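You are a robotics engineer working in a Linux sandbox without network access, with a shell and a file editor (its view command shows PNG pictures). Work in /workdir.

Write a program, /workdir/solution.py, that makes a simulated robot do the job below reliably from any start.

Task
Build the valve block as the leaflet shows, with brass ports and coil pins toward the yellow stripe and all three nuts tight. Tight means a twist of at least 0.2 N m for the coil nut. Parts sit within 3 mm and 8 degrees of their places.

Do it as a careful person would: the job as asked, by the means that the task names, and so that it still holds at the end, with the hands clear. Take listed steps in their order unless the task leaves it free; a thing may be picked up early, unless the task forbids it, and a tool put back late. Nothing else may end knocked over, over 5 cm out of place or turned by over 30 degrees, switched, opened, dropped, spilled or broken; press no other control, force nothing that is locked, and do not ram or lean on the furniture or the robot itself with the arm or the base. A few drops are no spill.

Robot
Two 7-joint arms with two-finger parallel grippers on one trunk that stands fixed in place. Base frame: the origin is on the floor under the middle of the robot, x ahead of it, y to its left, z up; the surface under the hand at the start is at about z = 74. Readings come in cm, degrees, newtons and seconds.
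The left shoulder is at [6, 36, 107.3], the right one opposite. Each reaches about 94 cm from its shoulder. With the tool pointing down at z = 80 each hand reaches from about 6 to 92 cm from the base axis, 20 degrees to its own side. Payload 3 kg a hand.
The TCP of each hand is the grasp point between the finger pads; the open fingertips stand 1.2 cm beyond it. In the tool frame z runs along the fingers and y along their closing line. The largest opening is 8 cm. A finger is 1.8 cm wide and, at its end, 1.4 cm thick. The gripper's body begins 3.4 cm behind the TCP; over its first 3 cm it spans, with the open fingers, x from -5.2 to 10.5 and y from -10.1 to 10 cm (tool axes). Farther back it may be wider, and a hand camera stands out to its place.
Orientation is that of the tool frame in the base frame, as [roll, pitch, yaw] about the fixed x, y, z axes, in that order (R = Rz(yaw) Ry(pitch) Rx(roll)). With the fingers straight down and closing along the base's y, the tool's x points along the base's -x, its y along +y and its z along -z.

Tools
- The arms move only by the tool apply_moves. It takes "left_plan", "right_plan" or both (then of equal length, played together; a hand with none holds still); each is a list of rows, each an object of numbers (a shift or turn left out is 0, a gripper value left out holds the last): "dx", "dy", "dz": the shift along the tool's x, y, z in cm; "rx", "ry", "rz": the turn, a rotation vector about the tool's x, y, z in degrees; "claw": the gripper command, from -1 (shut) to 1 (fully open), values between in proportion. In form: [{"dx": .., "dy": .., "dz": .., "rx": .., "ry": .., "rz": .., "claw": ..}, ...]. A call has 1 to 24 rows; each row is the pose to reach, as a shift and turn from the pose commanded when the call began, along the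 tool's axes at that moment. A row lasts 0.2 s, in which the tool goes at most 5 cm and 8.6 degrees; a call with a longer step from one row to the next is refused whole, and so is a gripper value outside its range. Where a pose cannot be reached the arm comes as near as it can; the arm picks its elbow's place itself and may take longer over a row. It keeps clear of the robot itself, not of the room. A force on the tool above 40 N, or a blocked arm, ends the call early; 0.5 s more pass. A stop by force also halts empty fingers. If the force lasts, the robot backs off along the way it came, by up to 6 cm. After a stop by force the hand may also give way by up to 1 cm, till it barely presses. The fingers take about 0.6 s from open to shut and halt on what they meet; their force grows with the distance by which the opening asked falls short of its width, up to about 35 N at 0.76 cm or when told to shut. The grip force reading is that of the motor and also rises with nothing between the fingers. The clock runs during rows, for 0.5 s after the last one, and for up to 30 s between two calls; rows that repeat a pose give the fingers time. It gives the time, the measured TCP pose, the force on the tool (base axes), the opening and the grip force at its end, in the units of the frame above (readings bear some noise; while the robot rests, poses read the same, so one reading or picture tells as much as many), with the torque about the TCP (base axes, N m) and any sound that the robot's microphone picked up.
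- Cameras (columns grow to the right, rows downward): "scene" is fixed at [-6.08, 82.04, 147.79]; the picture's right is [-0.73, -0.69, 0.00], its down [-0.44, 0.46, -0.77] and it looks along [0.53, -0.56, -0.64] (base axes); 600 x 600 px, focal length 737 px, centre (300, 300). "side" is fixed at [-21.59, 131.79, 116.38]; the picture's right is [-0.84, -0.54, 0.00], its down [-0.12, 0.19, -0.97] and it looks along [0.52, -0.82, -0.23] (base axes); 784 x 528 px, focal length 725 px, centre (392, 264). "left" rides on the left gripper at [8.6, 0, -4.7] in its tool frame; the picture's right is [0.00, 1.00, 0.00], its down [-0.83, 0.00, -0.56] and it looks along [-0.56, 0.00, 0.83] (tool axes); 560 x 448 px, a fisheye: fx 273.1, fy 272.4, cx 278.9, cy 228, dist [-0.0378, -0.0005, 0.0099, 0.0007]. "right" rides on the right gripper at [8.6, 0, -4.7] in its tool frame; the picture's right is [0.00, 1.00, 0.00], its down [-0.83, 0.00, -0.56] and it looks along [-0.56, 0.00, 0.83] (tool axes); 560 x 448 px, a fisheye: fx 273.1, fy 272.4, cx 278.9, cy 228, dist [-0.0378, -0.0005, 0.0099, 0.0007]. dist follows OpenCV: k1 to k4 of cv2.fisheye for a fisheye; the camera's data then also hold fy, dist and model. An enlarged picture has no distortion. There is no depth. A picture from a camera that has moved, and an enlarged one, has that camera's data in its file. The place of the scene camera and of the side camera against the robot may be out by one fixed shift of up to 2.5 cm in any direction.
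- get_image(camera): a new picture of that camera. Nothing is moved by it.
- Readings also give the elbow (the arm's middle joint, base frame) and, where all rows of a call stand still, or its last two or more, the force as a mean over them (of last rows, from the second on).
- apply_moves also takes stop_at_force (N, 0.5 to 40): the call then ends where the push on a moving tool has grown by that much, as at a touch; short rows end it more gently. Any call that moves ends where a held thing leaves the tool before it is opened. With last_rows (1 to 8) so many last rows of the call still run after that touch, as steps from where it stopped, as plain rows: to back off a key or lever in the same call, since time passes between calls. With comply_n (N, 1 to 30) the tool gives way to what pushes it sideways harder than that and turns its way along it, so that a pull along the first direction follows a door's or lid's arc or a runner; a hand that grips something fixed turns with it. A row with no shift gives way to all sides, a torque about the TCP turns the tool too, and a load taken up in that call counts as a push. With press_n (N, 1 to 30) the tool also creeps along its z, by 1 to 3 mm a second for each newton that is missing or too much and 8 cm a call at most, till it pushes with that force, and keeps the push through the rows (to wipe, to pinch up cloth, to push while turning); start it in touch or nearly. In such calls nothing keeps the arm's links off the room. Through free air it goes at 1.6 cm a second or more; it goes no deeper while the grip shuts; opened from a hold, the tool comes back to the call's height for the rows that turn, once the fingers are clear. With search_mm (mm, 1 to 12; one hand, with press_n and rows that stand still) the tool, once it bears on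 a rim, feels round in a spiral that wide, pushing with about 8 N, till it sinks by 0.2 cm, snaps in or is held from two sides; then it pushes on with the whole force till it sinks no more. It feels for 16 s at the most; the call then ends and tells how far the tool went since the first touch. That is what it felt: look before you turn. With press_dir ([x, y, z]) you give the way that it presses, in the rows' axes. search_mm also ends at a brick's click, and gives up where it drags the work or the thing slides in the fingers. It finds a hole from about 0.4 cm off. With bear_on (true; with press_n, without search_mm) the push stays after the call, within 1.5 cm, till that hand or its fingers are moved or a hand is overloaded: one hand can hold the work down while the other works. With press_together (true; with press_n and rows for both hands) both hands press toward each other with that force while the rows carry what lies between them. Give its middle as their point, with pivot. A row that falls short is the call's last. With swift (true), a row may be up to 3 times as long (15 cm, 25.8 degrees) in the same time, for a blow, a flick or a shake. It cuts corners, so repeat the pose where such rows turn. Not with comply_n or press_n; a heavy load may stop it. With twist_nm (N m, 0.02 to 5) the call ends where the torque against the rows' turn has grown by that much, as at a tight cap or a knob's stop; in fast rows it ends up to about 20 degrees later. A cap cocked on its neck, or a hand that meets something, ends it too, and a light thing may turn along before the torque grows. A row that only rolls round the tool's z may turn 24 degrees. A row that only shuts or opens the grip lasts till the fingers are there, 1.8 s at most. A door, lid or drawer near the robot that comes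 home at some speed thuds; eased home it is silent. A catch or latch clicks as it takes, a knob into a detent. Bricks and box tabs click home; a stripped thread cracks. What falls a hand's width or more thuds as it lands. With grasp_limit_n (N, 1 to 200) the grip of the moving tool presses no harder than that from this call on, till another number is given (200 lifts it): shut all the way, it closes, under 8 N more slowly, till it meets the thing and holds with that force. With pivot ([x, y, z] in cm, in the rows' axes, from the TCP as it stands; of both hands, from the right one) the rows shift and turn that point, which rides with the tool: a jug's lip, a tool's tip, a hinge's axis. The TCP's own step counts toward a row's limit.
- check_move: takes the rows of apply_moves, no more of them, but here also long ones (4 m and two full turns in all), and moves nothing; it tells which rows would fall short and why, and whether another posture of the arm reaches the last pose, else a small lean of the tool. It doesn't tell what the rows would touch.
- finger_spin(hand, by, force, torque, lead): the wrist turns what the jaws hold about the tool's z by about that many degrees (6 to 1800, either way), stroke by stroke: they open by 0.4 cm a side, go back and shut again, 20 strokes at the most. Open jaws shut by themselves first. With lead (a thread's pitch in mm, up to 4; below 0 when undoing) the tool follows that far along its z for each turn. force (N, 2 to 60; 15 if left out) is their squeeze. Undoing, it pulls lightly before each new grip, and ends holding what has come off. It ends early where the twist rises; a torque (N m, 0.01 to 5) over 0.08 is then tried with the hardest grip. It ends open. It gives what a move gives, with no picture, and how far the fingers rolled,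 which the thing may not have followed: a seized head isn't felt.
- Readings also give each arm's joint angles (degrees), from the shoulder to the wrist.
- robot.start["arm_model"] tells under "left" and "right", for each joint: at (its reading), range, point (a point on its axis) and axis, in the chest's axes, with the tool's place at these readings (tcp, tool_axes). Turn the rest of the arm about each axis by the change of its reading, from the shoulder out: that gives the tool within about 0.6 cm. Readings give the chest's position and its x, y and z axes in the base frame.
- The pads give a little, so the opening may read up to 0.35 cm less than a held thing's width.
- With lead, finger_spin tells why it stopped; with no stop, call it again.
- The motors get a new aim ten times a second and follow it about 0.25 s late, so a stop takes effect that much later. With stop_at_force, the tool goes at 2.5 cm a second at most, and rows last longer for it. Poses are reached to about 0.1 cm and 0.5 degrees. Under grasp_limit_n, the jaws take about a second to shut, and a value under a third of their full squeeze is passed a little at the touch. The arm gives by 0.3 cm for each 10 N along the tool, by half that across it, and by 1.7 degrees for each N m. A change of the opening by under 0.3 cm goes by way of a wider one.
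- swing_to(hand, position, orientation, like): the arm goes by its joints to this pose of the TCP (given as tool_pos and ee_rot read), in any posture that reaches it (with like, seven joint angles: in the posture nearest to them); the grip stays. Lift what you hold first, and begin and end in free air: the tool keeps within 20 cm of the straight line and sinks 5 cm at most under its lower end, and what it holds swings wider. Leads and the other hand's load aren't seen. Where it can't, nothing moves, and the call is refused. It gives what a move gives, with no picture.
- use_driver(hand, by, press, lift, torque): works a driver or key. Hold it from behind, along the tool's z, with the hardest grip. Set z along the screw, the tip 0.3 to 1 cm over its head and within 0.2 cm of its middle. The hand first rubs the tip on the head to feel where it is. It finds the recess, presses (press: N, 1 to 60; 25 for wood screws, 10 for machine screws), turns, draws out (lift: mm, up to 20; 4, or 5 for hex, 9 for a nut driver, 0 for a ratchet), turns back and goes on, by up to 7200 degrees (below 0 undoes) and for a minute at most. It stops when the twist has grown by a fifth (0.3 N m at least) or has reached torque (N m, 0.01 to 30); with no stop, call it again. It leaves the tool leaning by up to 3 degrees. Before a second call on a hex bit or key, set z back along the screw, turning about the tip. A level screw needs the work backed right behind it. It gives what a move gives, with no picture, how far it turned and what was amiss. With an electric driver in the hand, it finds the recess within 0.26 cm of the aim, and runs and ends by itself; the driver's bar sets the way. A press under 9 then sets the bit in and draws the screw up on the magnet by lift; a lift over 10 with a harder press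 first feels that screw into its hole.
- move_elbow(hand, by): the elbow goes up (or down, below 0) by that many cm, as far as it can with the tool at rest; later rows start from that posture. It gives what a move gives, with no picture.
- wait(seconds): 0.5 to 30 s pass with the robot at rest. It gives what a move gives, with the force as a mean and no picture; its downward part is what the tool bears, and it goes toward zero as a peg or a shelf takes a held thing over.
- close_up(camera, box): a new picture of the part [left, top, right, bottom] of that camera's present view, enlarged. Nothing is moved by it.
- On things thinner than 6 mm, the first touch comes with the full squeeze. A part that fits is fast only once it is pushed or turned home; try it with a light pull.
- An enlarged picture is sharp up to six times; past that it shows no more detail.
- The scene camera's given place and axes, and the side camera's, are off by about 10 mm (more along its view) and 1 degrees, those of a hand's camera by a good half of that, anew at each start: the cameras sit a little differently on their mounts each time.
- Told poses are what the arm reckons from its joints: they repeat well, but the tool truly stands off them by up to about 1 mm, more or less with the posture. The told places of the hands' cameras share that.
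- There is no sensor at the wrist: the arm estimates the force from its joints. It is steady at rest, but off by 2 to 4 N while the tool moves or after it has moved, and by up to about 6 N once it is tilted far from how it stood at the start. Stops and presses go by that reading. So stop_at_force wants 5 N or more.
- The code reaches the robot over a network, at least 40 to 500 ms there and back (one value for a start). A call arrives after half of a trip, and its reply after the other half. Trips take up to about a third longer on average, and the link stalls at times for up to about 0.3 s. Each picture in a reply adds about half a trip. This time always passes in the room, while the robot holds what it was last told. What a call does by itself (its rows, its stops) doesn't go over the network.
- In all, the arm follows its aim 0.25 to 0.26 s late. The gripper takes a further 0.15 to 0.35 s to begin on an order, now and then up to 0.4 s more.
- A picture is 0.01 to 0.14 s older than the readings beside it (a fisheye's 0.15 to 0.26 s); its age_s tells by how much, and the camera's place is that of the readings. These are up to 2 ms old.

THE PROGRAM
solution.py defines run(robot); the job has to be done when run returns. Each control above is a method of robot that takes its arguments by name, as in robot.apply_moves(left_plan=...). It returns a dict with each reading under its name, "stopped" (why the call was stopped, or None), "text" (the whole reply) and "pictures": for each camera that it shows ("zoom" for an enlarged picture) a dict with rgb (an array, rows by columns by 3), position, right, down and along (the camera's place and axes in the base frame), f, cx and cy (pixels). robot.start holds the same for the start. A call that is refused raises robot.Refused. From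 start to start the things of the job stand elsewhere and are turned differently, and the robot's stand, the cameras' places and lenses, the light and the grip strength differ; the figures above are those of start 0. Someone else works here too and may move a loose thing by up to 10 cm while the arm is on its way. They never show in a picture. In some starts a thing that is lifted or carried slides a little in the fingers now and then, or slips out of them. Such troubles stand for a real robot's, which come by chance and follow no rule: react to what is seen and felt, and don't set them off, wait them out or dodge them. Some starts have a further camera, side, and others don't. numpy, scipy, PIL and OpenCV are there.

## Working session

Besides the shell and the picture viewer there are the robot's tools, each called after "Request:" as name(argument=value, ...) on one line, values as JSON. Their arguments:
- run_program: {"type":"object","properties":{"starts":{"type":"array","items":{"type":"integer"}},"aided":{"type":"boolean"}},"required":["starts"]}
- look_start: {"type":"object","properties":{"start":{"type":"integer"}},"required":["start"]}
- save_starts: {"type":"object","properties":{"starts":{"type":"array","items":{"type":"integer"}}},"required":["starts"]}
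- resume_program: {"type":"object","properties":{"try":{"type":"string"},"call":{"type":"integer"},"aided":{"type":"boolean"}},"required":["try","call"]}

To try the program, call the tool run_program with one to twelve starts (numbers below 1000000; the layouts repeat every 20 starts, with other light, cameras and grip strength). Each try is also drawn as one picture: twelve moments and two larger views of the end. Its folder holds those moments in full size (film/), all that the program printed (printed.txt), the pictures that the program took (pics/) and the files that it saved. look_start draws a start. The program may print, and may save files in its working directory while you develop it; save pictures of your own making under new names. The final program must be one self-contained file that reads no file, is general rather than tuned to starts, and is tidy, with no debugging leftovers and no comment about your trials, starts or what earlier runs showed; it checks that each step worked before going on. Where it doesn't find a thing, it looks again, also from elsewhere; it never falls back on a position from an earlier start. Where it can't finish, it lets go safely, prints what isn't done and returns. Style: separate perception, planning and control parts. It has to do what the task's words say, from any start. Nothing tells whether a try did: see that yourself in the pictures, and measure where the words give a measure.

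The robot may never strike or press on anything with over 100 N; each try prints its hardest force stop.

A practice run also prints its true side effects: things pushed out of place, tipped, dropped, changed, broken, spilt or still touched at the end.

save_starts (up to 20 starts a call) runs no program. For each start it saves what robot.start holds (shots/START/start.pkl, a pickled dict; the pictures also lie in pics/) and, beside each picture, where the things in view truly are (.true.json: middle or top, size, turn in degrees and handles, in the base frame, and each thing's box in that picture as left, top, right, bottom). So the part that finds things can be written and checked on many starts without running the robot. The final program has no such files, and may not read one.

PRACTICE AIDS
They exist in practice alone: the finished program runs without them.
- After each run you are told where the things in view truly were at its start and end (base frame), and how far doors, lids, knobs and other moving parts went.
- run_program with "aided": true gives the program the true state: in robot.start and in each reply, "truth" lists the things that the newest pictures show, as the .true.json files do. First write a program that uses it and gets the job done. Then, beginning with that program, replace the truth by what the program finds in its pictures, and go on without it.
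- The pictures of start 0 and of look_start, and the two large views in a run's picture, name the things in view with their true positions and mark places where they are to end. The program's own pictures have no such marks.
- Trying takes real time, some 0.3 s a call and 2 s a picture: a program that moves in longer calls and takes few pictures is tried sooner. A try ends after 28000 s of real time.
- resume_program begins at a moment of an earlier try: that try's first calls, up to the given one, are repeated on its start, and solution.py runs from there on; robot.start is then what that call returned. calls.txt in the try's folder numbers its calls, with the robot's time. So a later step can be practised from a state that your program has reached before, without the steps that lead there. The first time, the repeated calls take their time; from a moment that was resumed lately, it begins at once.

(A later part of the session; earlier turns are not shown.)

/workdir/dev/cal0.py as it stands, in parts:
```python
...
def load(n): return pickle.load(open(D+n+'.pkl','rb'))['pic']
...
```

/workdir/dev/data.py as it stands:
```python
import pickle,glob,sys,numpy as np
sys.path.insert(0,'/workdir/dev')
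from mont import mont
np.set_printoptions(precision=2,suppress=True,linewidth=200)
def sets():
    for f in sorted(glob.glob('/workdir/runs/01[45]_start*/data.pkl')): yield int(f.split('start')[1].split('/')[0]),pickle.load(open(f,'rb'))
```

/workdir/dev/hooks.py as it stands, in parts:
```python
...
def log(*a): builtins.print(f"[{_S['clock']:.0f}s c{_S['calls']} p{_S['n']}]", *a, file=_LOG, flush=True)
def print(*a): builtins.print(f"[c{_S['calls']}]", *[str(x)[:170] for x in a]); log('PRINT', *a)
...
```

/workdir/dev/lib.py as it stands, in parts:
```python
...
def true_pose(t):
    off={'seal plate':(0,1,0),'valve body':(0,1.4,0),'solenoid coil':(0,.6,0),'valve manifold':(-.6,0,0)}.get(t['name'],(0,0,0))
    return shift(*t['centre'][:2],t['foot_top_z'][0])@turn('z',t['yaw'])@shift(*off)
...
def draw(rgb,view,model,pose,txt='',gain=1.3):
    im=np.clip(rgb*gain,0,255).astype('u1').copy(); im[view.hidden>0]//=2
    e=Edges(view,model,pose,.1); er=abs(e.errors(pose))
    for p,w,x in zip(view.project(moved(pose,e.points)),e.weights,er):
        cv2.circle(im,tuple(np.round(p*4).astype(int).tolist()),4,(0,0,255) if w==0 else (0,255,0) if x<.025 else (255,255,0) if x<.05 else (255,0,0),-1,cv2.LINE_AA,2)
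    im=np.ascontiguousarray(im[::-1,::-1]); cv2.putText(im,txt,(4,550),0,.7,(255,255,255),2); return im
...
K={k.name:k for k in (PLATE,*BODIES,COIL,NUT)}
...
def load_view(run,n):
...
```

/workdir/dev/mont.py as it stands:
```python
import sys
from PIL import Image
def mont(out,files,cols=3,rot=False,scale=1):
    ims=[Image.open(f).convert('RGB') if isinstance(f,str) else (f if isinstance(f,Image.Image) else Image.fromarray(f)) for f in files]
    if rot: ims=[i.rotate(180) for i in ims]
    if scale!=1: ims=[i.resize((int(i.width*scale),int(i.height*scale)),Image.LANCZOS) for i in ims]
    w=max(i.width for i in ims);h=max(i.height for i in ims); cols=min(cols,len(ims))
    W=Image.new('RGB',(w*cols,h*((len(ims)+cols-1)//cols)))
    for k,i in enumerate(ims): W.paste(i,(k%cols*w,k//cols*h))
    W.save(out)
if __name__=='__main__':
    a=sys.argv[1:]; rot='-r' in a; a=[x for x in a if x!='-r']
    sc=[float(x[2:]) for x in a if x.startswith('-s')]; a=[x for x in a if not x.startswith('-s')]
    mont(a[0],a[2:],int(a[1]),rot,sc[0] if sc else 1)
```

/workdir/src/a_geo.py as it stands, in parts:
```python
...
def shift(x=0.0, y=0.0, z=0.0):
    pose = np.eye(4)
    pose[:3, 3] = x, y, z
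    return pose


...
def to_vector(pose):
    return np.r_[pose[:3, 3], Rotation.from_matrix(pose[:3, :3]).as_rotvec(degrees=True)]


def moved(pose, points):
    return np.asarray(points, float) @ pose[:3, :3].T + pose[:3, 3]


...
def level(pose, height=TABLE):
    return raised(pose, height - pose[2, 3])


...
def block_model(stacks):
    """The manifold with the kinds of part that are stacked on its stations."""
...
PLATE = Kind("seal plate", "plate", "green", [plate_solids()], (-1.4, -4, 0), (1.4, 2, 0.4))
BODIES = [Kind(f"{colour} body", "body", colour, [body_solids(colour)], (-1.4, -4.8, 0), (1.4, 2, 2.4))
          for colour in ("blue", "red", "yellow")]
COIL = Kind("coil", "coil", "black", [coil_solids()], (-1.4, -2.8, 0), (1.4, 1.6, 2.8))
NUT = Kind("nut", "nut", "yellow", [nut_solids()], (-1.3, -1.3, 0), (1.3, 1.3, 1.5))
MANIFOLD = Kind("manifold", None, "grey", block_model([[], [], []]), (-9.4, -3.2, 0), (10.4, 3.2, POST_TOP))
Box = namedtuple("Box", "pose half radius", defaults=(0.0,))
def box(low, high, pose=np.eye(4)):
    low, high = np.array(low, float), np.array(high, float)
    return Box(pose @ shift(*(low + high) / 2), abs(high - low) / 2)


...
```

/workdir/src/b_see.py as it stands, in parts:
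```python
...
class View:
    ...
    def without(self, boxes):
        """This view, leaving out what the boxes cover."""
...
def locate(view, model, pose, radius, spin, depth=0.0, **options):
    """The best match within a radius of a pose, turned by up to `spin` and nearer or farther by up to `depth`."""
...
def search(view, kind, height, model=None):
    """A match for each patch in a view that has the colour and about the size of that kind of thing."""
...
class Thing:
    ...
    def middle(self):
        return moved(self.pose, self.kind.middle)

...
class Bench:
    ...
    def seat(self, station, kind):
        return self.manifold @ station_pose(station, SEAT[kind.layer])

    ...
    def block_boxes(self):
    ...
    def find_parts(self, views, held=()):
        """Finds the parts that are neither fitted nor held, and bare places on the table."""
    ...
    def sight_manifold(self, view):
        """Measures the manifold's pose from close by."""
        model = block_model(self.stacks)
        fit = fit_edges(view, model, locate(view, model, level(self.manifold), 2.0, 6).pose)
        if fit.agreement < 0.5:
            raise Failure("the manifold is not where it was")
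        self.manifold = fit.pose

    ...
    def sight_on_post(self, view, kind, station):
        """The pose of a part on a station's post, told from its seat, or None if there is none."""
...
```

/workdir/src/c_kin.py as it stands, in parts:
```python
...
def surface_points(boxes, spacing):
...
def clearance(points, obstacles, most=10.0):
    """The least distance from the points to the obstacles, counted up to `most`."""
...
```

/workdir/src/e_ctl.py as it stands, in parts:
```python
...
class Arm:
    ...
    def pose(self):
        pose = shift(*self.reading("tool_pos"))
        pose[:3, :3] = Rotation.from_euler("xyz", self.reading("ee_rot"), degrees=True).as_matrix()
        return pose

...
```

```bash
cd /workdir/runs; cat > ../dev/ctx.sh <<'E'
# usage: ctx.sh run pattern before after
grep -v 'change_posture\|find_leaflet\|STOPPED.*asked' /workdir/runs/$1*/log.txt | grep -B${3:-4} -A${4:-0} -- "$2" | tr -s ' ' | cut -c1-${5:-170}
E
sh ../dev/ctx.sh 019_start33 'c65 .*PRINT' 7;  sh ../dev/ctx.sh 019_start33 'sight_on_post' 0; sh ../dev/ctx.sh 019_start26 'PRINT' 2;  sh ../dev/ctx.sh 019_start35 'PRINT' 2; sh ../dev/ctx.sh 019_start22 'PRINT' 4
```

```text
[141s c56 p20] sight_in_hand -> [ 3.27 -0.04 1.28 -127.26 -127.26 0.03] 
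[145s c58 p20] lower left [ 64.5 2.46 84.63 5.97 -179.36 0.03] -> 0.00 at [64.47 2.43 84.58] -176.1 F [ 0.1 0.4 -1. ] T 0.02 w 2.71 g 22.9
[146s c59 p20] lower left [ 64.5 2.46 83.58 5.97 -179.36 0.03] 0.20 -> 0.00 at [64.51 2.47 83.63] -176.1 F [ 1. -0.3 -0.6] T -0.02 w 2.71 g 22.8
[154s c61 p20] lower left [ 64.5 2.46 78.12 5.97 -179.36 0.03] 0.30 -> 0.00 at [64.54 2.45 78.14] -176.1 F [ 1.5 -0.6 -0.5] T 0.07 w 2.71 g 22.6
[158s c64 p21] fit_edges -> agree 0.64 [61.84 7.68 74. 0. 0. 93.3 ] 
[158s c65 p22] fit_edges -> agree 0.74 [61.16 2.12 76.47 0. 0. 94.95] 
[158s c65 p22] sight_on_post seal plate 0 -> [-0.01 -0. -0.32 0. 0. 1.65] 
[158s c65 p22] PRINT Station 1: the seal plate is not on its seat.
[158s c65 p22] sight_on_post seal plate 0 -> [-0.01 -0. -0.32 0. 0. 1.65] 
--
[219s c87 p30] sight_on_post seal plate 0 -> [-0.05 -0. 0.41 0. 0. 0.86] 
--
[275s c109 p38] sight_on_post seal plate 0 -> [-0.04 -0. 0.51 0. 0. 0.91] 
--
[338s c132 p46] sight_on_post seal plate 0 -> [-0.04 -0. 0.51 0. 0. 0.93] 
--
[404s c155 p54] sight_on_post seal plate 0 -> [0. 0.01 0.39 0. 0. 0.81] 
--
[465s c175 p62] sight_on_post seal plate 0 -> [-0.02 0. 0.54 0. 0. 0.91] 
--
[527s c198 p70] sight_on_post seal plate 0 -> [-0.05 -0. 0.46 0. 0. 0.84] 
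[203s c98 p28] fit_edges -> agree 0.64 [ 53.98 10.05 77.02 -0. -0. -91.24] 
[203s c98 p28] sight_on_post seal plate 1 -> [ 0.05 -0.02 0.22 0. 0. -1.95] 
[203s c98 p28] PRINT Station 2: the seal plate is not on its seat.
--
[363s c182 p52] lower left [ 52.91 9.91 79.67 -180. -0.7 -0.56] 0.30 -> 0.00 at [52.91 9.94 79.68] 0.2 F [-0.5 -0.8 -0.1] T 0.01 w 2.74 g 39.8
[367s c185 p53] fit_edges -> agree 0.49 [ 52.91 9.92 73.98 0. 0. -89.76] 
[367s c185 p53] PRINT Station 2: the manifold is not where it was.
--
[526s c276 p79] fit coil 1 -> None 
[526s c276 p79] transfer coil 2 -> (coil@[59.67 17.36 74. 0. 0. 99.6 ], (3.22, left, 90, -18, 0, 4.40), None) 
[541s c281 p80] PRINT Station 3: the coil is not where it was.
--
[935s c478 p113] fit_edges -> agree 0.47 [ 53.03 9.86 74.02 0. 0. -89.69] 
[944s c482 p113] tighten RAISED Failure('the manifold is not where it was')
[944s c482 p113] PRINT Tightening nut 1: the manifold is not where it was.
[968s c490 p114] fit_edges -> agree 0.44 [ 52.97 9.87 74.01 0. 0. -89.76] 
[984s c498 p114] tighten RAISED Failure('the manifold is not where it was')
[984s c498 p114] PRINT Tightening nut 1: the manifold is not where it was.
[1006s c508 p115] fit_edges -> agree 0.46 [ 52.99 9.85 74.01 0. 0. -89.74] 
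[1019s c513 p115] tighten RAISED Failure('the manifold is not where it was')
[1019s c513 p115] PRINT Tightening nut 1: the manifold is not where it was.
[1037s c520 p116] fit_edges -> agree 0.43 [ 53.01 9.88 74.01 0. 0. -89.59] 
[1050s c525 p116] tighten RAISED Failure('the manifold is not where it was')
[1050s c525 p116] PRINT Tightening nut 1: the manifold is not where it was.
[157s c69 p22] fit_edges -> agree 0.68 [ 54.68 8.45 77.02 0. 0. 146.59] 
[157s c69 p22] sight_on_post seal plate 0 -> [ 0.04 -0.01 0.22 0. 0. -0.11] 
[157s c69 p22] PRINT Station 1: the seal plate is not on its seat.
--
[240s c104 p32] fit_edges -> agree 0.99 [ 37.6 37.45 75.41 -0.27 -0.21 -100. ] 
[240s c104 p32] sight_in_hand -> [ 3.15 -0.04 1.08 127.17 127.17 0.24] 
[245s c106 p32] PRINT Station 2: the right arm stopped: it fell short.
--
[601s c299 p83] fit coil 1 -> None 
[601s c299 p83] transfer coil 2 -> (coil@[ 35.49 30.72 74. -0. -0. -111.6 ], (4.68, left, 90, 12, 0, 4.40), None) 
[616s c306 p84] PRINT Station 3: the coil is not where it was.
--
[987s c490 p116] fit nut 2 -> None 
[1014s c501 p116] tighten RAISED Failure('no clear way for the arm')
[1014s c501 p116] PRINT Tightening nut 1: no clear way for the arm.
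[117s c46 p17] sight_in_hand -> [ -3.36 0.03 1.2 -127.2 127.2 -0.18] 
[127s c52 p18] fit_edges -> agree 0.71 [59.81 23.55 73.99 0. 0. 11.41] 
[127s c53 p19] fit_edges -> agree 0.79 [54.2 23.79 84.91 0.58 0.16 11.5 ] 
[127s c53 p19] sight_in_hand -> [ -3.43 -0.02 1.14 -127.08 127.08 -0.44] 
[127s c53 p19] PRINT Station 1: the seal plate has slid too far in the fingers.
--
[209s c87 p28] fit_edges -> agree 0.17 [ 49.92 12. 75.4 -0. -0. -94.96] 
[209s c87 p28] fit_edges -> agree 0.95 [ 48.98 12.1 73.97 0. 0. -89.74] 
[212s c89 p28] lower left [ 45.78 12.09 75.3 180. 0.41 -0. ] -> 0.00 at [45.79 12.1 75.33] 0.2 F [0.6 0. 2. ] T -0.15 w 4.37 g 0.1
[214s c90 p28] take RAISED Failure('the fingers missed the seal plate')
[214s c90 p28] PRINT Station 1: the fingers missed the seal plate.
--
[441s c215 p62] take red body@[ 39.13 38.23 73.97 0. 0. 173.31] (0.21, left, 90, 0, 0, 4.40) -> None 
[441s c216 p63] fit_edges -> agree 0.79 [ 39.19 38.11 73.98 0.1 1.7 173.39] 
[441s c216 p63] sight_in_hand -> [ -1.11 0.04 2.38 -126.72 126.72 -1.24] 
[451s c220 p64] fit_edges -> agree 0.48 [59.95 23.75 73.99 0. 0. 12.01] 
[451s c220 p64] PRINT Station 2: the manifold is not where it was.
--
[505s c246 p70] lower left [ 48. 12. 76.39 -0.35 180. 0. ] 0.30 -> 0.00 at [48. 12.04 76.46] -179.8 F [-0.7 3.1 -2.3] T -0.11 w 2.73 g 36.9
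[508s c248 p70] set_down left [ 49. 12. 74. 0. 0. -89.78] -> None 
[508s c248 p70] recover -> None 
[512s c250 p71] fit_edges -> agree 0.48 [59.92 23.79 73.99 0. 0. 12.14] 
[512s c250 p71] PRINT Station 2: the manifold is not where it was.
--
[586s c284 p81] sight_in_hand -> [ 0.91 -0.05 2.49 -127.27 -127.27 0.01] 
[593s c287 p82] fit_edges -> agree 0.59 [59.8 23.67 73.99 0. 0. 12.42] 
[593s c288 p83] fit_edges -> agree 0.98 [59.75 24.69 84.94 -0.05 -0.01 12.1 ] 
[593s c288 p83] sight_in_hand -> [ 0.9 0.06 2.51 -127.26 -127.26 0.05] 
[593s c288 p83] PRINT Station 2: the red body has slid too far in the fingers.
--
[639s c308 p89] lower left [ 47.99 11.89 76.45 0.19 179.96 -0. ] 0.30 -> 0.00 at [48.05 11.86 76.47] 179.8 F [ 1. 0.6 -0.5] T -0.09 w 2.73 g 37.1
[643s c310 p89] set_down left [47. 12. 74. 0. 0. 89.88] -> None 
[643s c310 p89] recover -> None 
[647s c312 p90] fit_edges -> agree 0.50 [59.89 23.77 74. 0. 0. 11.88] 
[647s c312 p90] PRINT Station 2: the manifold is not where it was.
--
[1250s c620 p151] fit_edges -> agree 0.86 [65.2 26. 82.36 0. 0. 8.82] 
[1250s c620 p151] sight_on_post nut 2 -> [-0.01 0.03 0.16 0. 0. -2.46] 
[1250s c620 p151] fit nut 2 -> None 
[1266s c624 p151] tighten RAISED Failure('no clear way for the arm')
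[1266s c624 p151] PRINT Tightening nut 2: no clear way for the arm.
[1287s c631 p152] fit_edges -> agree 0.44 [59.88 24.05 74.01 0. 0. 11.43] 
[1298s c636 p152] tighten RAISED Failure('the manifold is not where it was')
[1298s c636 p152] PRINT Tightening nut 3: the manifold is not where it was.
```

```bash
cd /workdir; cat >> dev/lib.py <<'E'
def truths(d,name=None):
    tr=d['truth']; tr=tr if isinstance(tr,list) else sum(tr.values(),[])
    return [t for t in tr if name in (None,t['name'])]
def sheet(ims,cols,s=1.0,out='/tmp/m.png'):
    h=max(i.shape[0] for i in ims); w=max(i.shape[1] for i in ims); ims=[np.pad(i,((0,h-i.shape[0]),(0,w-i.shape[1]),(0,0))) for i in ims]; ims+=[0*ims[0]]*(-len(ims)%cols)
    cv2.imwrite(out,cv2.resize(np.vstack([np.hstack(ims[i:i+cols]) for i in range(0,len(ims),cols)])[...,::-1],None,fx=s,fy=s,interpolation=cv2.INTER_AREA))
E
cat > dev/t_x.py <<'E'
from lib import *
ims=[]
for run,n,st in (('019_start33',21,0),('019_start33',37,0),('019_start35',21,0)):
    v,b,d=load_view(run,n); v=v.without([Thing(PLATE,b.seat(st,PLATE)).box(.3)]+d['other']); b.sight_manifold(v)
    T=true_pose(truths(d,'valve manifold')[0]); print(to_vector(inv(T)@b.manifold),to_vector(d['error']))
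    ims.append(draw(d['rgb'],v,block_model(b.stacks),b.manifold))
    v,b,d=load_view(run,n+1); p=b.sight_on_post(v,PLATE,st); ims.append(draw(d['rgb'],v,PLATE.model,b.seat(st,PLATE)@p)[56:504])
sheet(ims,2,.9)
E
cd dev; python3 t_x.py; sh ctx.sh 019_start33 'calibrate' 6
```

```text
[-0.12  0.1  -0.    0.    0.    0.26] [-0.11 -0.33 -0.87  0.64 -0.67  0.08]
[ 0.01  0.05 -0.    0.    0.    1.02] [-0.11 -0.33 -0.87  0.64 -0.67  0.08]
[-0.05 -0.03  0.01  0.    0.   -0.3 ] [ 0.37 -0.17  0.08 -0.51  0.59  0.04]
[16s c13 p6] find_fixtures -> None [61.72 6.93 74. 0. 0. 92.4 ]
[28s c15 p7] fit_edges -> agree 0.74 [62.02 7.29 73.2 -0.1 0.25 93.09] 
[33s c17 p8] fit_edges -> agree 0.77 [62.35 7.47 73.16 -0.42 0.12 93.1 ] 
[40s c22 p9] fit_edges -> agree 0.84 [62.44 8.17 73.34 -0.43 -0.14 93.08] 
[44s c24 p10] fit_edges -> agree 0.67 [62.01 8.29 73.28 -0.14 -0.33 93.28] 
[51s c28 p11] fit_edges -> agree 0.67 [61.63 8.09 73.15 0.7 0.32 93.16] 
[51s c28 p11] calibrate -> ([ 0.29 0.07 -0.83 0.04 0.24 0.22], agree 0.64 [62.01 7.8 73.99 0. 0. 93.03]) 
[69s c33 p12] fit_edges -> agree 0.62 [61. 7.8 73.52 0.36 0.62 94.19] 
[77s c38 p13] fit_edges -> agree 0.82 [61.76 7.11 73.26 -0.73 0.75 93.74] 
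[81s c40 p14] fit_edges -> agree 0.73 [62.73 6.92 73.62 -1.01 -0.25 94.09] 
[85s c42 p15] fit_edges -> agree 0.70 [62.98 8. 73.46 -0.42 -0.81 94. ] 
[90s c44 p16] fit_edges -> agree 0.80 [62.14 8.71 73.32 0.71 -0.48 93.91] 
[90s c44 p16] calibrate -> ([-0.11 -0.33 -0.87 0.64 -0.67 0.08], agree 0.61 [61.99 7.85 74. 0. 0. 93.69]) 
```

View /tmp/m.png

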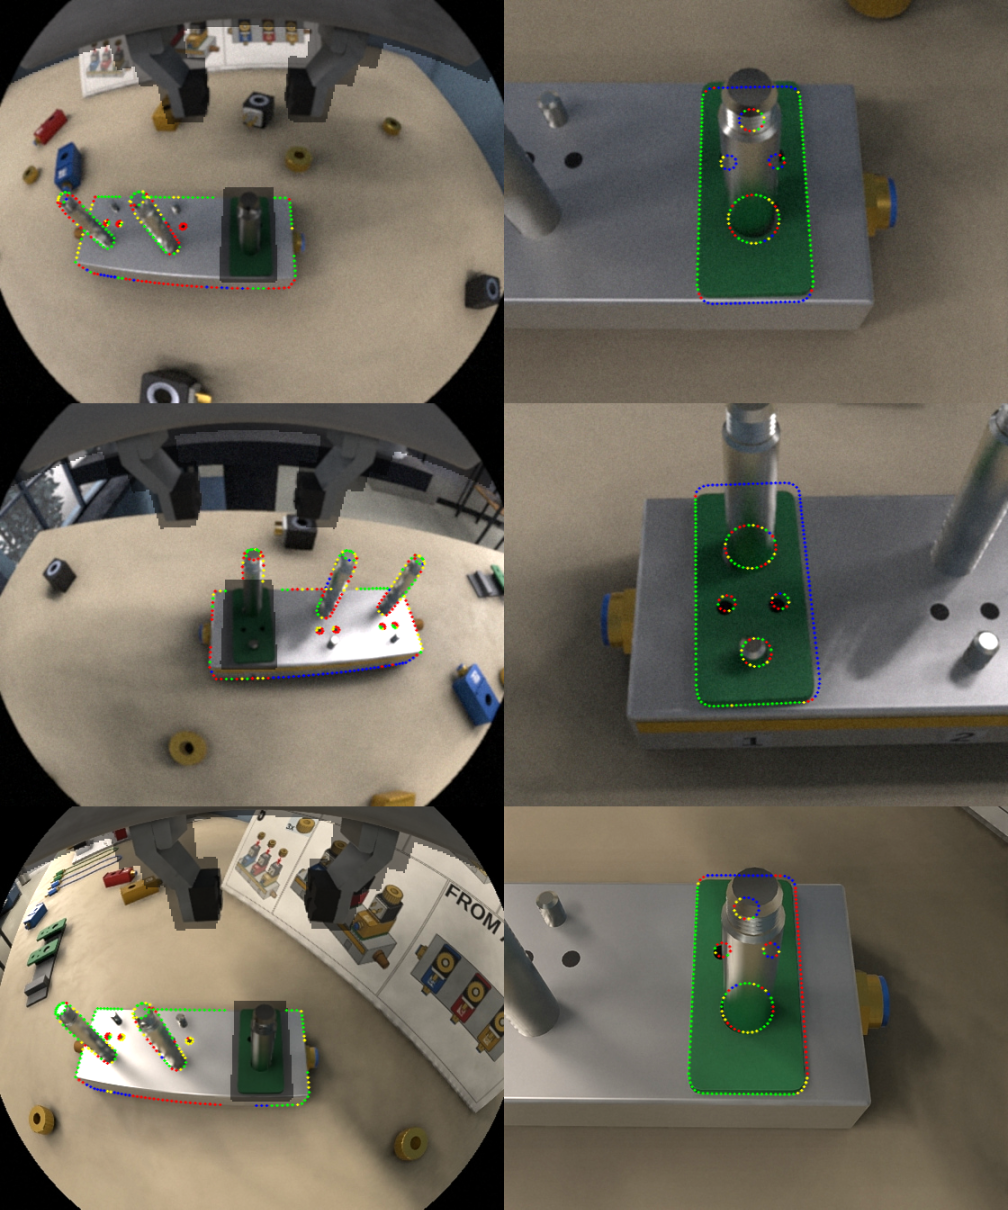

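```bash
cd /workdir; grep '^10[56] ' runs/019_start35/full.txt | sed 's/left_[a-z_ ]*: [^|]*| //g' | cut -c1-1100; sh dev/ctx.sh 019_start35 'c10[3-6] ' 0 | head -5; grep 'c9[0-9] .*transfer' runs/019_start35/log.txt; grep '^9[01] ' runs/019_start22/full.txt | sed 's/right_[a-z_ ]*: [^|]*| //g' | cut -c1-600; cat > dev/t_x.py <<'E'
from lib import *
ims=[]
for n in (28,30,31):
    v,b,d=load_view('019_start22',n); print(n,[t['centre'] for t in truths(d,'seal plate')])
v,b,d=load_view('019_start26',80); t=[t for t in b.loose if t.kind is COIL][0]; print([t['centre'] for t in truths(d,'solenoid coil')])
v=v.without(b.block_boxes()); m=locate(v,COIL.model,t.pose,2.5,180,colour='black'); print(m.quality,to_vector(m.pose)); ims.append(draw(d['rgb'],v,COIL.model,m.pose))
for run,n0 in (('019_start35',33),('019_start35',23),('019_start26',54)):
    vs=[load_view(run,n) for n in range(n0,n0+6)]; b=vs[0][1]; V=[v.without(d['other']+d['held']) for v,_,d in vs]
    t0=time.time(); b.find_parts(V,[K[d['load'][0]] for _,_,d in (vs[0],vs[-1]) if d['load']]); print([(t.kind.name,*t.middle[:2].round().tolist(),round(float(t.quality),2)) for t in b.loose],time.time()-t0)
    if n0==33: ims+=[d['rgb'][::-1,::-1] for _,_,d in vs[:5]]
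sheet(ims,3,.75)
E
cd dev; python3 t_x.py
```

```text
105 apply_moves {'right_plan': (11, {'dx': 0.0001, 'dy': 0.04, 'dz': -11.4517, 'rx': -0.0, 'ry': 0.0, 'rz': -0.0})} clock: 242.9 | right_tool_pos: [34.5, 37.94, 88.04] | right_ee_rot: [179.7, -0.2, -10.1] | right_ft_force: [1.3, -0.1, -3.0] | right_wrist_torque: [0.22, 0.31, -0.15] | right_width: 2.71 | right_finger_force: 30.7 | right_joint angles: [60.2, 63.2, 18.2, 48.9, -17.5, 70.3, -95.2] | right_elbow: [19.52, -7.19, 114.5] | right joints allow a turn about the tool's z of: [230.0, -120.0]
106 apply_moves {'right_plan': (20, {'dx': 21.2111, 'dy': 20.4331, 'dz': 1.9565, 'rx': 0.1308, 'ry': -0.1967, 'rz': 112.564})} clock: 245.2 | right_tool_pos: [27.84, 37.92, 88.02] | right_ee_rot: [179.7, -0.1, -10.2] | right_ft_force: [0.9, -0.6, -0.5] | right_wrist_torque: [0.12, 0.32, -0.11] | right_width: 2.71 | right_finger_force: 31.2 | right_joint angles: [44.4, 68.8, 56.0, 60.0, -53.5, 74.6, -77.1] | right_elbow: [23.4, -9.31, 114.38] | right hand out of reach, approached as far as the arm can: row 3 (row 3: the arm would meet the other arm; short by 3.3 cm and 0.0 degrees) | right joints allow a turn about the tool's z of: [0.0, -130.0]
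[240s c103 p31] take seal plate@[ 37.58 37.39 75.38 -0. -0. -100.19] (1.99, right, 270, 0, 0, 4.40) -> None 
[240s c104 p32] fit_edges -> agree 0.99 [ 37.6 37.45 75.41 -0.27 -0.21 -100. ] 
[240s c104 p32] sight_in_hand -> [ 3.15 -0.04 1.08 127.17 127.17 0.24] 
[245s c106 p32] PRINT Station 2: the right arm stopped: it fell short.
[220s c96 p30] transfer  seal plate 1 -> (seal plate@[ 37.6   37.34  75.4   -0.    -0.   -99.6 ], (1.99, right, 270, 0, 0, 4.40), None) 
90 apply_moves {'left_plan': (1, {'dx': 0.0, 'dy': 0.0, 'dz': 0.0, 'rx': 0.0, 'ry': 0.0, 'rz': -0.0, 'claw': -1.0})} clock: 213.8 | left_tool_pos: [45.79, 12.1, 75.34] | left_ee_rot: [179.9, 0.1, 0.1] | left_ft_force: [0.1, 1.3, 1.5] | left_mean force: [0.33, 1.13, 1.53] | left_wrist_torque: [-0.14, 0.24, -0.19] | left_width: 0.0 | left_finger_force: 28.2 | left_joint angles: [19.1, 27.1, 8.7, 140.9, -17.3, 12.8, -136.1] | left_elbow: [26.11, 27.82, 131.71] | left joints allow a turn about the tool's z of: [110.0, -310.0]
91 apply_moves {'left_plan': (1, {'dx': 0.0, 'dy': 0.0, 'dz': 0.0, 'rx': 0.0, 'ry': 0.0, 'rz': -0.0, 'claw': -0.09999999999999998})} clock: 214.9 | left_tool_pos: [45.79, 12.1, 75.34] | left_ee_rot: [179.9, 0.1, 0.2] | left_ft_force: [-0.5, 1.4, 0.6] | left_mean force: [-0.12, 1.27, 1.2] | left_wrist_torque: [-0.15, 0.16, -0.19] | left_width: 3.59 | left_finger_force: 0.1 | left_joint angles: [19.1, 27.1, 8.7, 140.9, -17.3, 12.9, -136.1] | left_elbow: [26.11, 27.82, 131.71] | left joints allow a turn about the tool's z of: [110.0, -310.0]
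28 [[51.0, 47.7, 75.6], [48.7, 41.9, 75.6], [47.9, 12.1, 74.2]]
30 [[51.0, 47.7, 75.6], [48.7, 41.9, 75.6], [43.7, 19.6, 74.2]]
31 [[51.0, 47.7, 75.6], [48.7, 41.9, 75.6], [43.7, 19.6, 74.2]]
[[60.1, 17.6, 75.4], [53.4, 15.4, 80.8], [53.4, 9.9, 80.8]]
0.35739572493000715 [59.31 17.52 74.    0.    0.   96.  ]
[('seal plate', 38.0, 44.0, 0.77), ('blue body', 31.0, 57.0, 0.6), ('red body', 52.0, 53.0, 0.65), ('yellow body', 54.0, 42.0, 0.75), ('coil', 36.0, -5.0, 0.74), ('coil', 58.0, -14.0, 0.59), ('coil', 36.0, 31.0, 0.48), ('nut', 37.0, -13.0, 0.85), ('nut', 35.0, 13.0, 0.83), ('nut', 60.0, -3.0, 0.76)] 19.995904207229614
[('seal plate', 38.0, 44.0, 0.75), ('seal plate', 37.0, 38.0, 0.75), ('blue body', 31.0, 57.0, 0.61), ('red body', 52.0, 53.0, 0.67), ('yellow body', 54.0, 42.0, 0.75), ('coil', 62.0, -25.0, 0.69), ('coil', 58.0, -14.0, 0.66), ('coil', 36.0, -5.0, 0.66), ('nut', 37.0, -13.0, 0.88), ('nut', 35.0, 13.0, 0.87), ('nut', 60.0, -3.0, 0.77)] 21.704853057861328
[('yellow body', 38.0, 23.0, 0.8), ('coil', 45.0, -19.0, 0.71), ('coil', 56.0, -6.0, 0.63), ('coil', 60.0, 17.0, 0.56), ('nut', 41.0, 8.0, 0.81), ('nut', 43.0, -4.0, 0.79), ('nut', 45.0, 14.0, 0.77)] 15.63384747505188
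```

View /tmp/m.png

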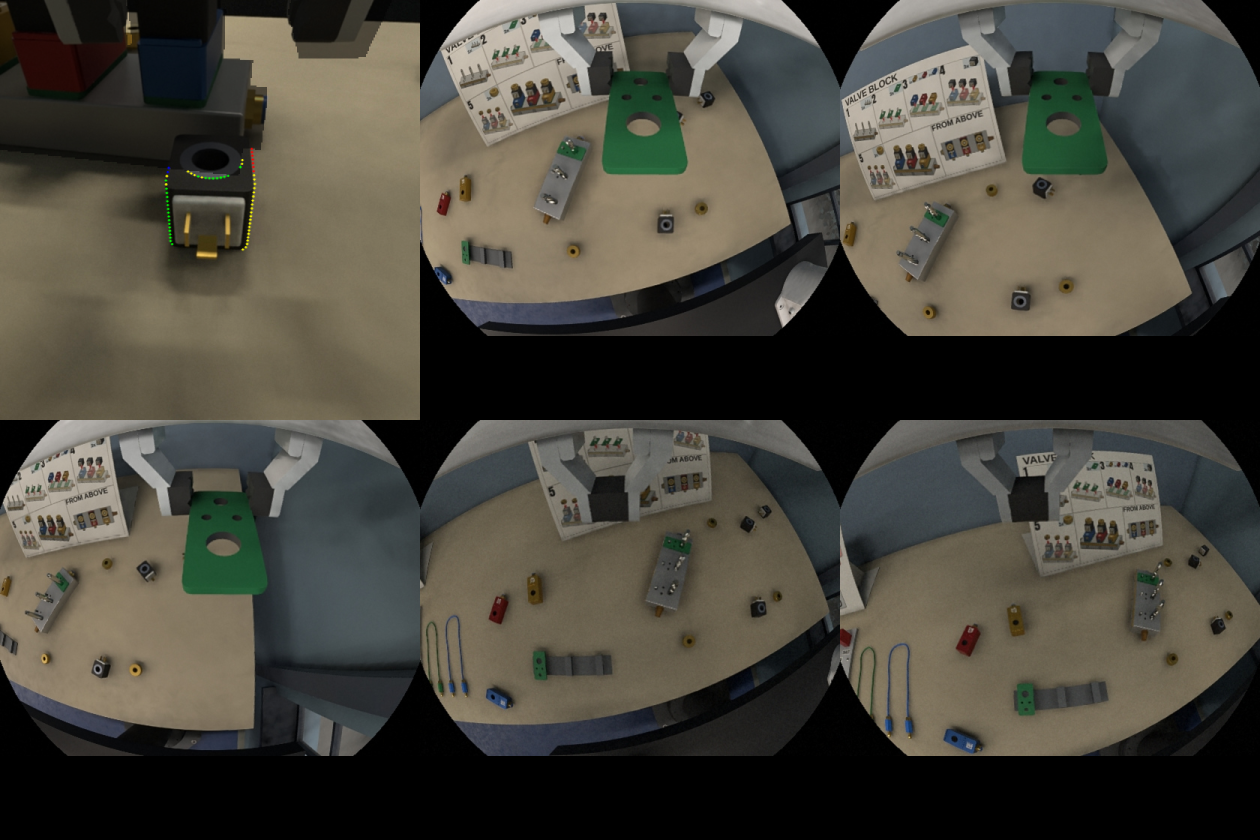

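```bash
cd /workdir; cat > dev/tw.py <<'E'
import sys,re,glob
for run in sys.argv[1:]:
    out=[]; last=0
    for l in open(glob.glob(f'/workdir/runs/{run}*/full.txt')[0]):
        if 'twist_nm' in l:
            n=int(l.split()[0]); s='left' if 'left_plan' in l else 'right'
            if n-last>8: out.append(f'\n c{n} {s} g'+re.search(s+r'_finger_force: (\S+)',l)[1])
            last=n; T=-eval(re.search(s+r'_wrist_torque: (\[.*?\])',l)[1])[2]; m=re.search(r'stopped in row (\d+)',l)
            out.append(f"{re.search(r'twist_nm.: ([0-9.]+)',l)[1][1:4]}:{'r'+m[1] if m else '-'}/{T:.2f}")
    print(run,*out)
E
python3 dev/tw.py 019_start22 019_start26 019_start35; grep twist_nm runs/019_start35/full.txt | grep stopped | head -1 | cut -c1-1500; grep -h ' g [0-9][0-9]' runs/019_start33/log.txt | head -2 | cut -c100-200; python3 - <<'E'
import sys; sys.path.insert(0,'/workdir/dev')
from data import *
for s,d in sets(): print(s,[k for k in d['D'][0]] if s==25 else '',end=' ')
E
grep -h -o 'finger_force[^|]*' runs/01[45]*/printed.txt | head -3
```

```text
019_start22 
 c653 left g36.5 .27:-/0.15 .27:-/0.09 .27:-/0.02 .27:-/0.18 .27:-/0.23 .27:r12/0.23 .27:r5/0.27 .7:-/-0.32 .7:-/-0.26
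019_start26 
 c537 left g40.1 .27:-/-0.09 .27:-/0.01 .27:-/0.01 .27:-/-0.21 .27:-/-0.24 .27:-/-0.21 .27:r4/-0.13 .27:r4/0.04 .7:-/-0.25 .7:-/-0.45 
 c593 right g40.0 .27:r21/-0.15 .27:-/0.07 .27:-/-0.09 .27:-/0.11 .27:-/-0.11 .27:r12/0.01 .27:r6/0.23 .7:-/-0.27 .7:-/-0.19
019_start35 
 c512 right g31.2 .27:-/0.05 .27:-/0.14 .27:-/0.01 .27:-/0.16 .27:-/0.07 .27:r11/0.15 .27:r5/0.16 .7:-/-0.12 .7:-/-0.23 
 c569 right g31.1 .27:-/-0.03 .27:-/-0.03 .27:-/0.06 .27:-/0.10 .27:-/0.10 .27:r10/0.11 .27:r10/0.19 .7:-/-0.03 .7:-/-0.13 
 c621 left g31.3 .27:-/-0.08 .27:-/-0.05 .27:-/0.18 .27:-/0.15 .27:-/-0.03 .27:r11/0.24 .27:r4/0.11 .7:-/-0.14 .7:-/-0.07
532 apply_moves {'right_plan': (21, {'dx': 0.0, 'dy': 0.0, 'dz': 0.0, 'rx': -0.0, 'ry': 0.0, 'rz': 80.0}), 'twist_nm': 0.27} clock: 1089.6 | left_tool_pos: [47.65, 20.55, 77.1] | left_ee_rot: [-157.9, 12.3, 104.3] | left_ft_force: [1.4, 0.8, 1.1] | left_wrist_torque: [-0.26, 0.23, -0.1] | left_width: 0.0 | left_finger_force: 24.4 | left_joint angles: [28.7, 25.9, -12.4, 134.1, 41.6, 42.5, -97.7] | left_elbow: [25.31, 27.39, 132.21] | right_tool_pos: [54.91, 8.34, 83.76] | right_ee_rot: [-179.9, 0.0, -70.8] | right_ft_force: [3.0, -0.4, -0.5] | right_wrist_torque: [0.21, 0.37, -0.15] | right_width: 2.48 | right_finger_force: 31.2 | right_joint angles: [26.2, 38.3, 17.6, 101.2, -16.1, 42.8, -57.1] | right_elbow: [27.99, -22.4, 127.19] | right joints allow a turn about the tool's z of: [50.0, -40.0] | stopped in row 11 (right hand): the torque grew by the amount asked; the commanded pose is now the measured one
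 84.58] -176.1 F [ 0.1  0.4 -1. ] T 0.02 w 2.71 g 22.9
 2.47 83.63] -176.1 F [ 1.  -0.3 -0.6] T -0.02 w 2.71 g 22.8
25 ['tag', 'side', 'pic', 'tool', 'width', 'truth', 't'] 21  22  26  29  32  33  35  37  
```

```bash
cd /workdir; cat > dev/layouts.py <<'E'
from lib import *
import json
FRONTS=[34.5,24.5,35,36,26,34,34,29,34.5,27,27.5,38,30,44.5,34,25,35.5,35,33.5,33]
RIGHTS=[-38.5,-37,-37,-36.5,-36.5,-37,-41,-41,-36,-47,-46,-42.5,-46,-36.5,-36,-37.5,-36,-37,-47.5,-37]
def layout(n):
    T={}
    for f in glob.glob(f'/workdir/shots/{n}/pics/*.true.json'):
        j=json.load(open(f)); j=j if isinstance(j,list) else j.get('things',j)
        for t in j:
            if 'centre' in t and 'yaw' in t: T[t['name'],*t['centre']]=t
    L=dict(loose=[],leaflet=None,rest=None); nb=0; front=FRONTS[n]
    for t in T.values():
        if t['name']=='leaflet' and t['centre'][1]<50: L['leaflet']=true_pose(t)@shift(0,-9.65)
        if t['name']=='valve manifold': L['manifold']=true_pose(t)
        if t['name']=='seal rest': L['rest']=true_pose(t); L['restsize']=t.get('size')
        if t['name']=='blue plug': front=t['centre'][0]-10
        k={'seal plate':PLATE,'valve body':BODIES[nb%3],'solenoid coil':COIL,'coil nut':NUT}.get(t['name'])
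        if k: L['loose'].append((k.name,true_pose(t))); nb+=k in BODIES
    L['corner']=shift(front,RIGHTS[n],74); return L
def flat(b): return Box(level(b.pose),b.half*(1,1,0))
def dist(a,b): return min(clearance(surface_points([flat(a)._replace(half=flat(a).half+(0,0,.01))],.4),[flat(b)],30),clearance(flat(b).pose[None,:3,3],[flat(a)],30))
def lbox(p): return box((-21,0,0),(21,19.3,1),p)
def rbox(p): return box((-9.5,-1.5,0),(9.5,1.5,1.4),p)
if __name__=='__main__':
  for n in range(20):
    L=layout(n); P=[Thing(K[k],p) for k,p in L['loose']]; Q=[t for t in P if t.kind is not PLATE]; M=Thing(MANIFOLD,L['manifold']).box(); lb=lbox(L['leaflet'])
    print(n,len(P),L['corner'][:2,3],'M-L %.1f P-L %.1f P-M %.1f P-P %.1f P-plate %.1f'%(dist(M,lb),min(dist(t.box(),lb) for t in P),min(dist(t.box(),M) for t in P),min(dist(a.box(),b.box()) for a,b in itertools.combinations(Q,2)),min(dist(a.box(),b.box()) for a in Q for b in P if b.kind is PLATE)),
      'edge',min(t.middle[1] for t in P).round()-L['corner'][1,3],min(t.middle[0] for t in P).round()-L['corner'][0,3].round(),'behind',sum(moved(inv(L['leaflet']),t.middle)[1]>0 for t in P),L.get('restsize') if n==0 else '', to_vector(inv([t for t in P if t.kind is PLATE][0].pose)@L['rest'])[:2] if n<2 else '')
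E
cd dev; python3 layouts.py
```

```text
0 12 [ 34.5 -38.5] M-L 9.8 P-L 2.7 P-M 7.8 P-P 3.5 P-plate 5.5 edge 13.5 0.0 behind 0 [17.0, 4.0, 1.4] [ 6.21 -0.99]
1 12 [ 24.5 -37. ] M-L 17.2 P-L 6.8 P-M 3.5 P-P 2.5 P-plate 4.0 edge 11.0 4.0 behind 0  [ 6.24 -1.07]
2 12 [ 35. -37.] M-L 6.3 P-L 5.3 P-M 7.0 P-P 3.5 P-plate 2.8 edge 12.0 4.0 behind 1  
3 12 [ 36.  -36.5] M-L 5.7 P-L 7.1 P-M 2.8 P-P 6.6 P-plate 10.4 edge 10.5 4.0 behind 0  
4 12 [ 26.  -36.5] M-L 16.8 P-L 20.0 P-M 7.2 P-P 2.5 P-plate 4.0 edge 11.5 4.0 behind 0  
5 12 [ 34. -37.] M-L 16.3 P-L 6.4 P-M 5.7 P-P 2.6 P-plate 3.3 edge 10.0 5.0 behind 0  
6 12 [ 34. -41.] M-L 14.3 P-L 2.9 P-M 1.6 P-P 3.9 P-plate 5.9 edge 22.0 4.0 behind 0  
7 12 [ 29. -41.] M-L 24.3 P-L 7.0 P-M 4.2 P-P 4.5 P-plate 5.5 edge 20.0 7.0 behind 1  
8 12 [ 34.5 -36. ] M-L 9.7 P-L 8.4 P-M 1.6 P-P 2.8 P-plate 6.6 edge 11.0 5.0 behind 0  
9 12 [ 27. -47.] M-L 14.2 P-L 5.8 P-M 2.3 P-P 3.4 P-plate 8.3 edge 11.0 3.0 behind 0  
10 12 [ 27.5 -46. ] M-L 20.4 P-L 9.8 P-M 3.2 P-P 4.0 P-plate 3.3 edge 4.0 3.0 behind 0  
11 12 [ 38.  -42.5] M-L 18.3 P-L 2.8 P-M 2.9 P-P 3.2 P-plate 2.0 edge 23.5 -8.0 behind 0  
12 12 [ 30. -46.] M-L 9.9 P-L 11.5 P-M 5.8 P-P 4.4 P-plate 5.0 edge 9.0 3.0 behind 0  
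13 12 [ 44.5 -36.5] M-L 23.9 P-L 5.5 P-M 3.9 P-P 3.7 P-plate 9.0 edge 15.5 6.0 behind 0  
14 12 [ 34. -36.] M-L 13.3 P-L 4.1 P-M 2.2 P-P 5.9 P-plate 5.0 edge 5.0 6.0 behind 0  
15 12 [ 25.  -37.5] M-L 6.7 P-L 6.1 P-M 3.9 P-P 4.4 P-plate 8.7 edge 12.5 6.0 behind 0  
16 12 [ 35.5 -36. ] M-L 26.3 P-L 7.2 P-M 3.4 P-P 5.8 P-plate 8.9 edge 12.0 3.0 behind 0  
17 12 [ 35. -37.] M-L 16.4 P-L 5.7 P-M 3.1 P-P 3.3 P-plate 9.2 edge 22.0 9.0 behind 1  
18 12 [ 33.5 -47.5] M-L 4.0 P-L 13.1 P-M 3.4 P-P 4.7 P-plate 4.8 edge 23.5 -4.0 behind 0  
19 12 [ 33. -37.] M-L 13.6 P-L 6.4 P-M 6.5 P-P 2.7 P-plate 5.7 edge 11.0 3.0 behind 0  
```

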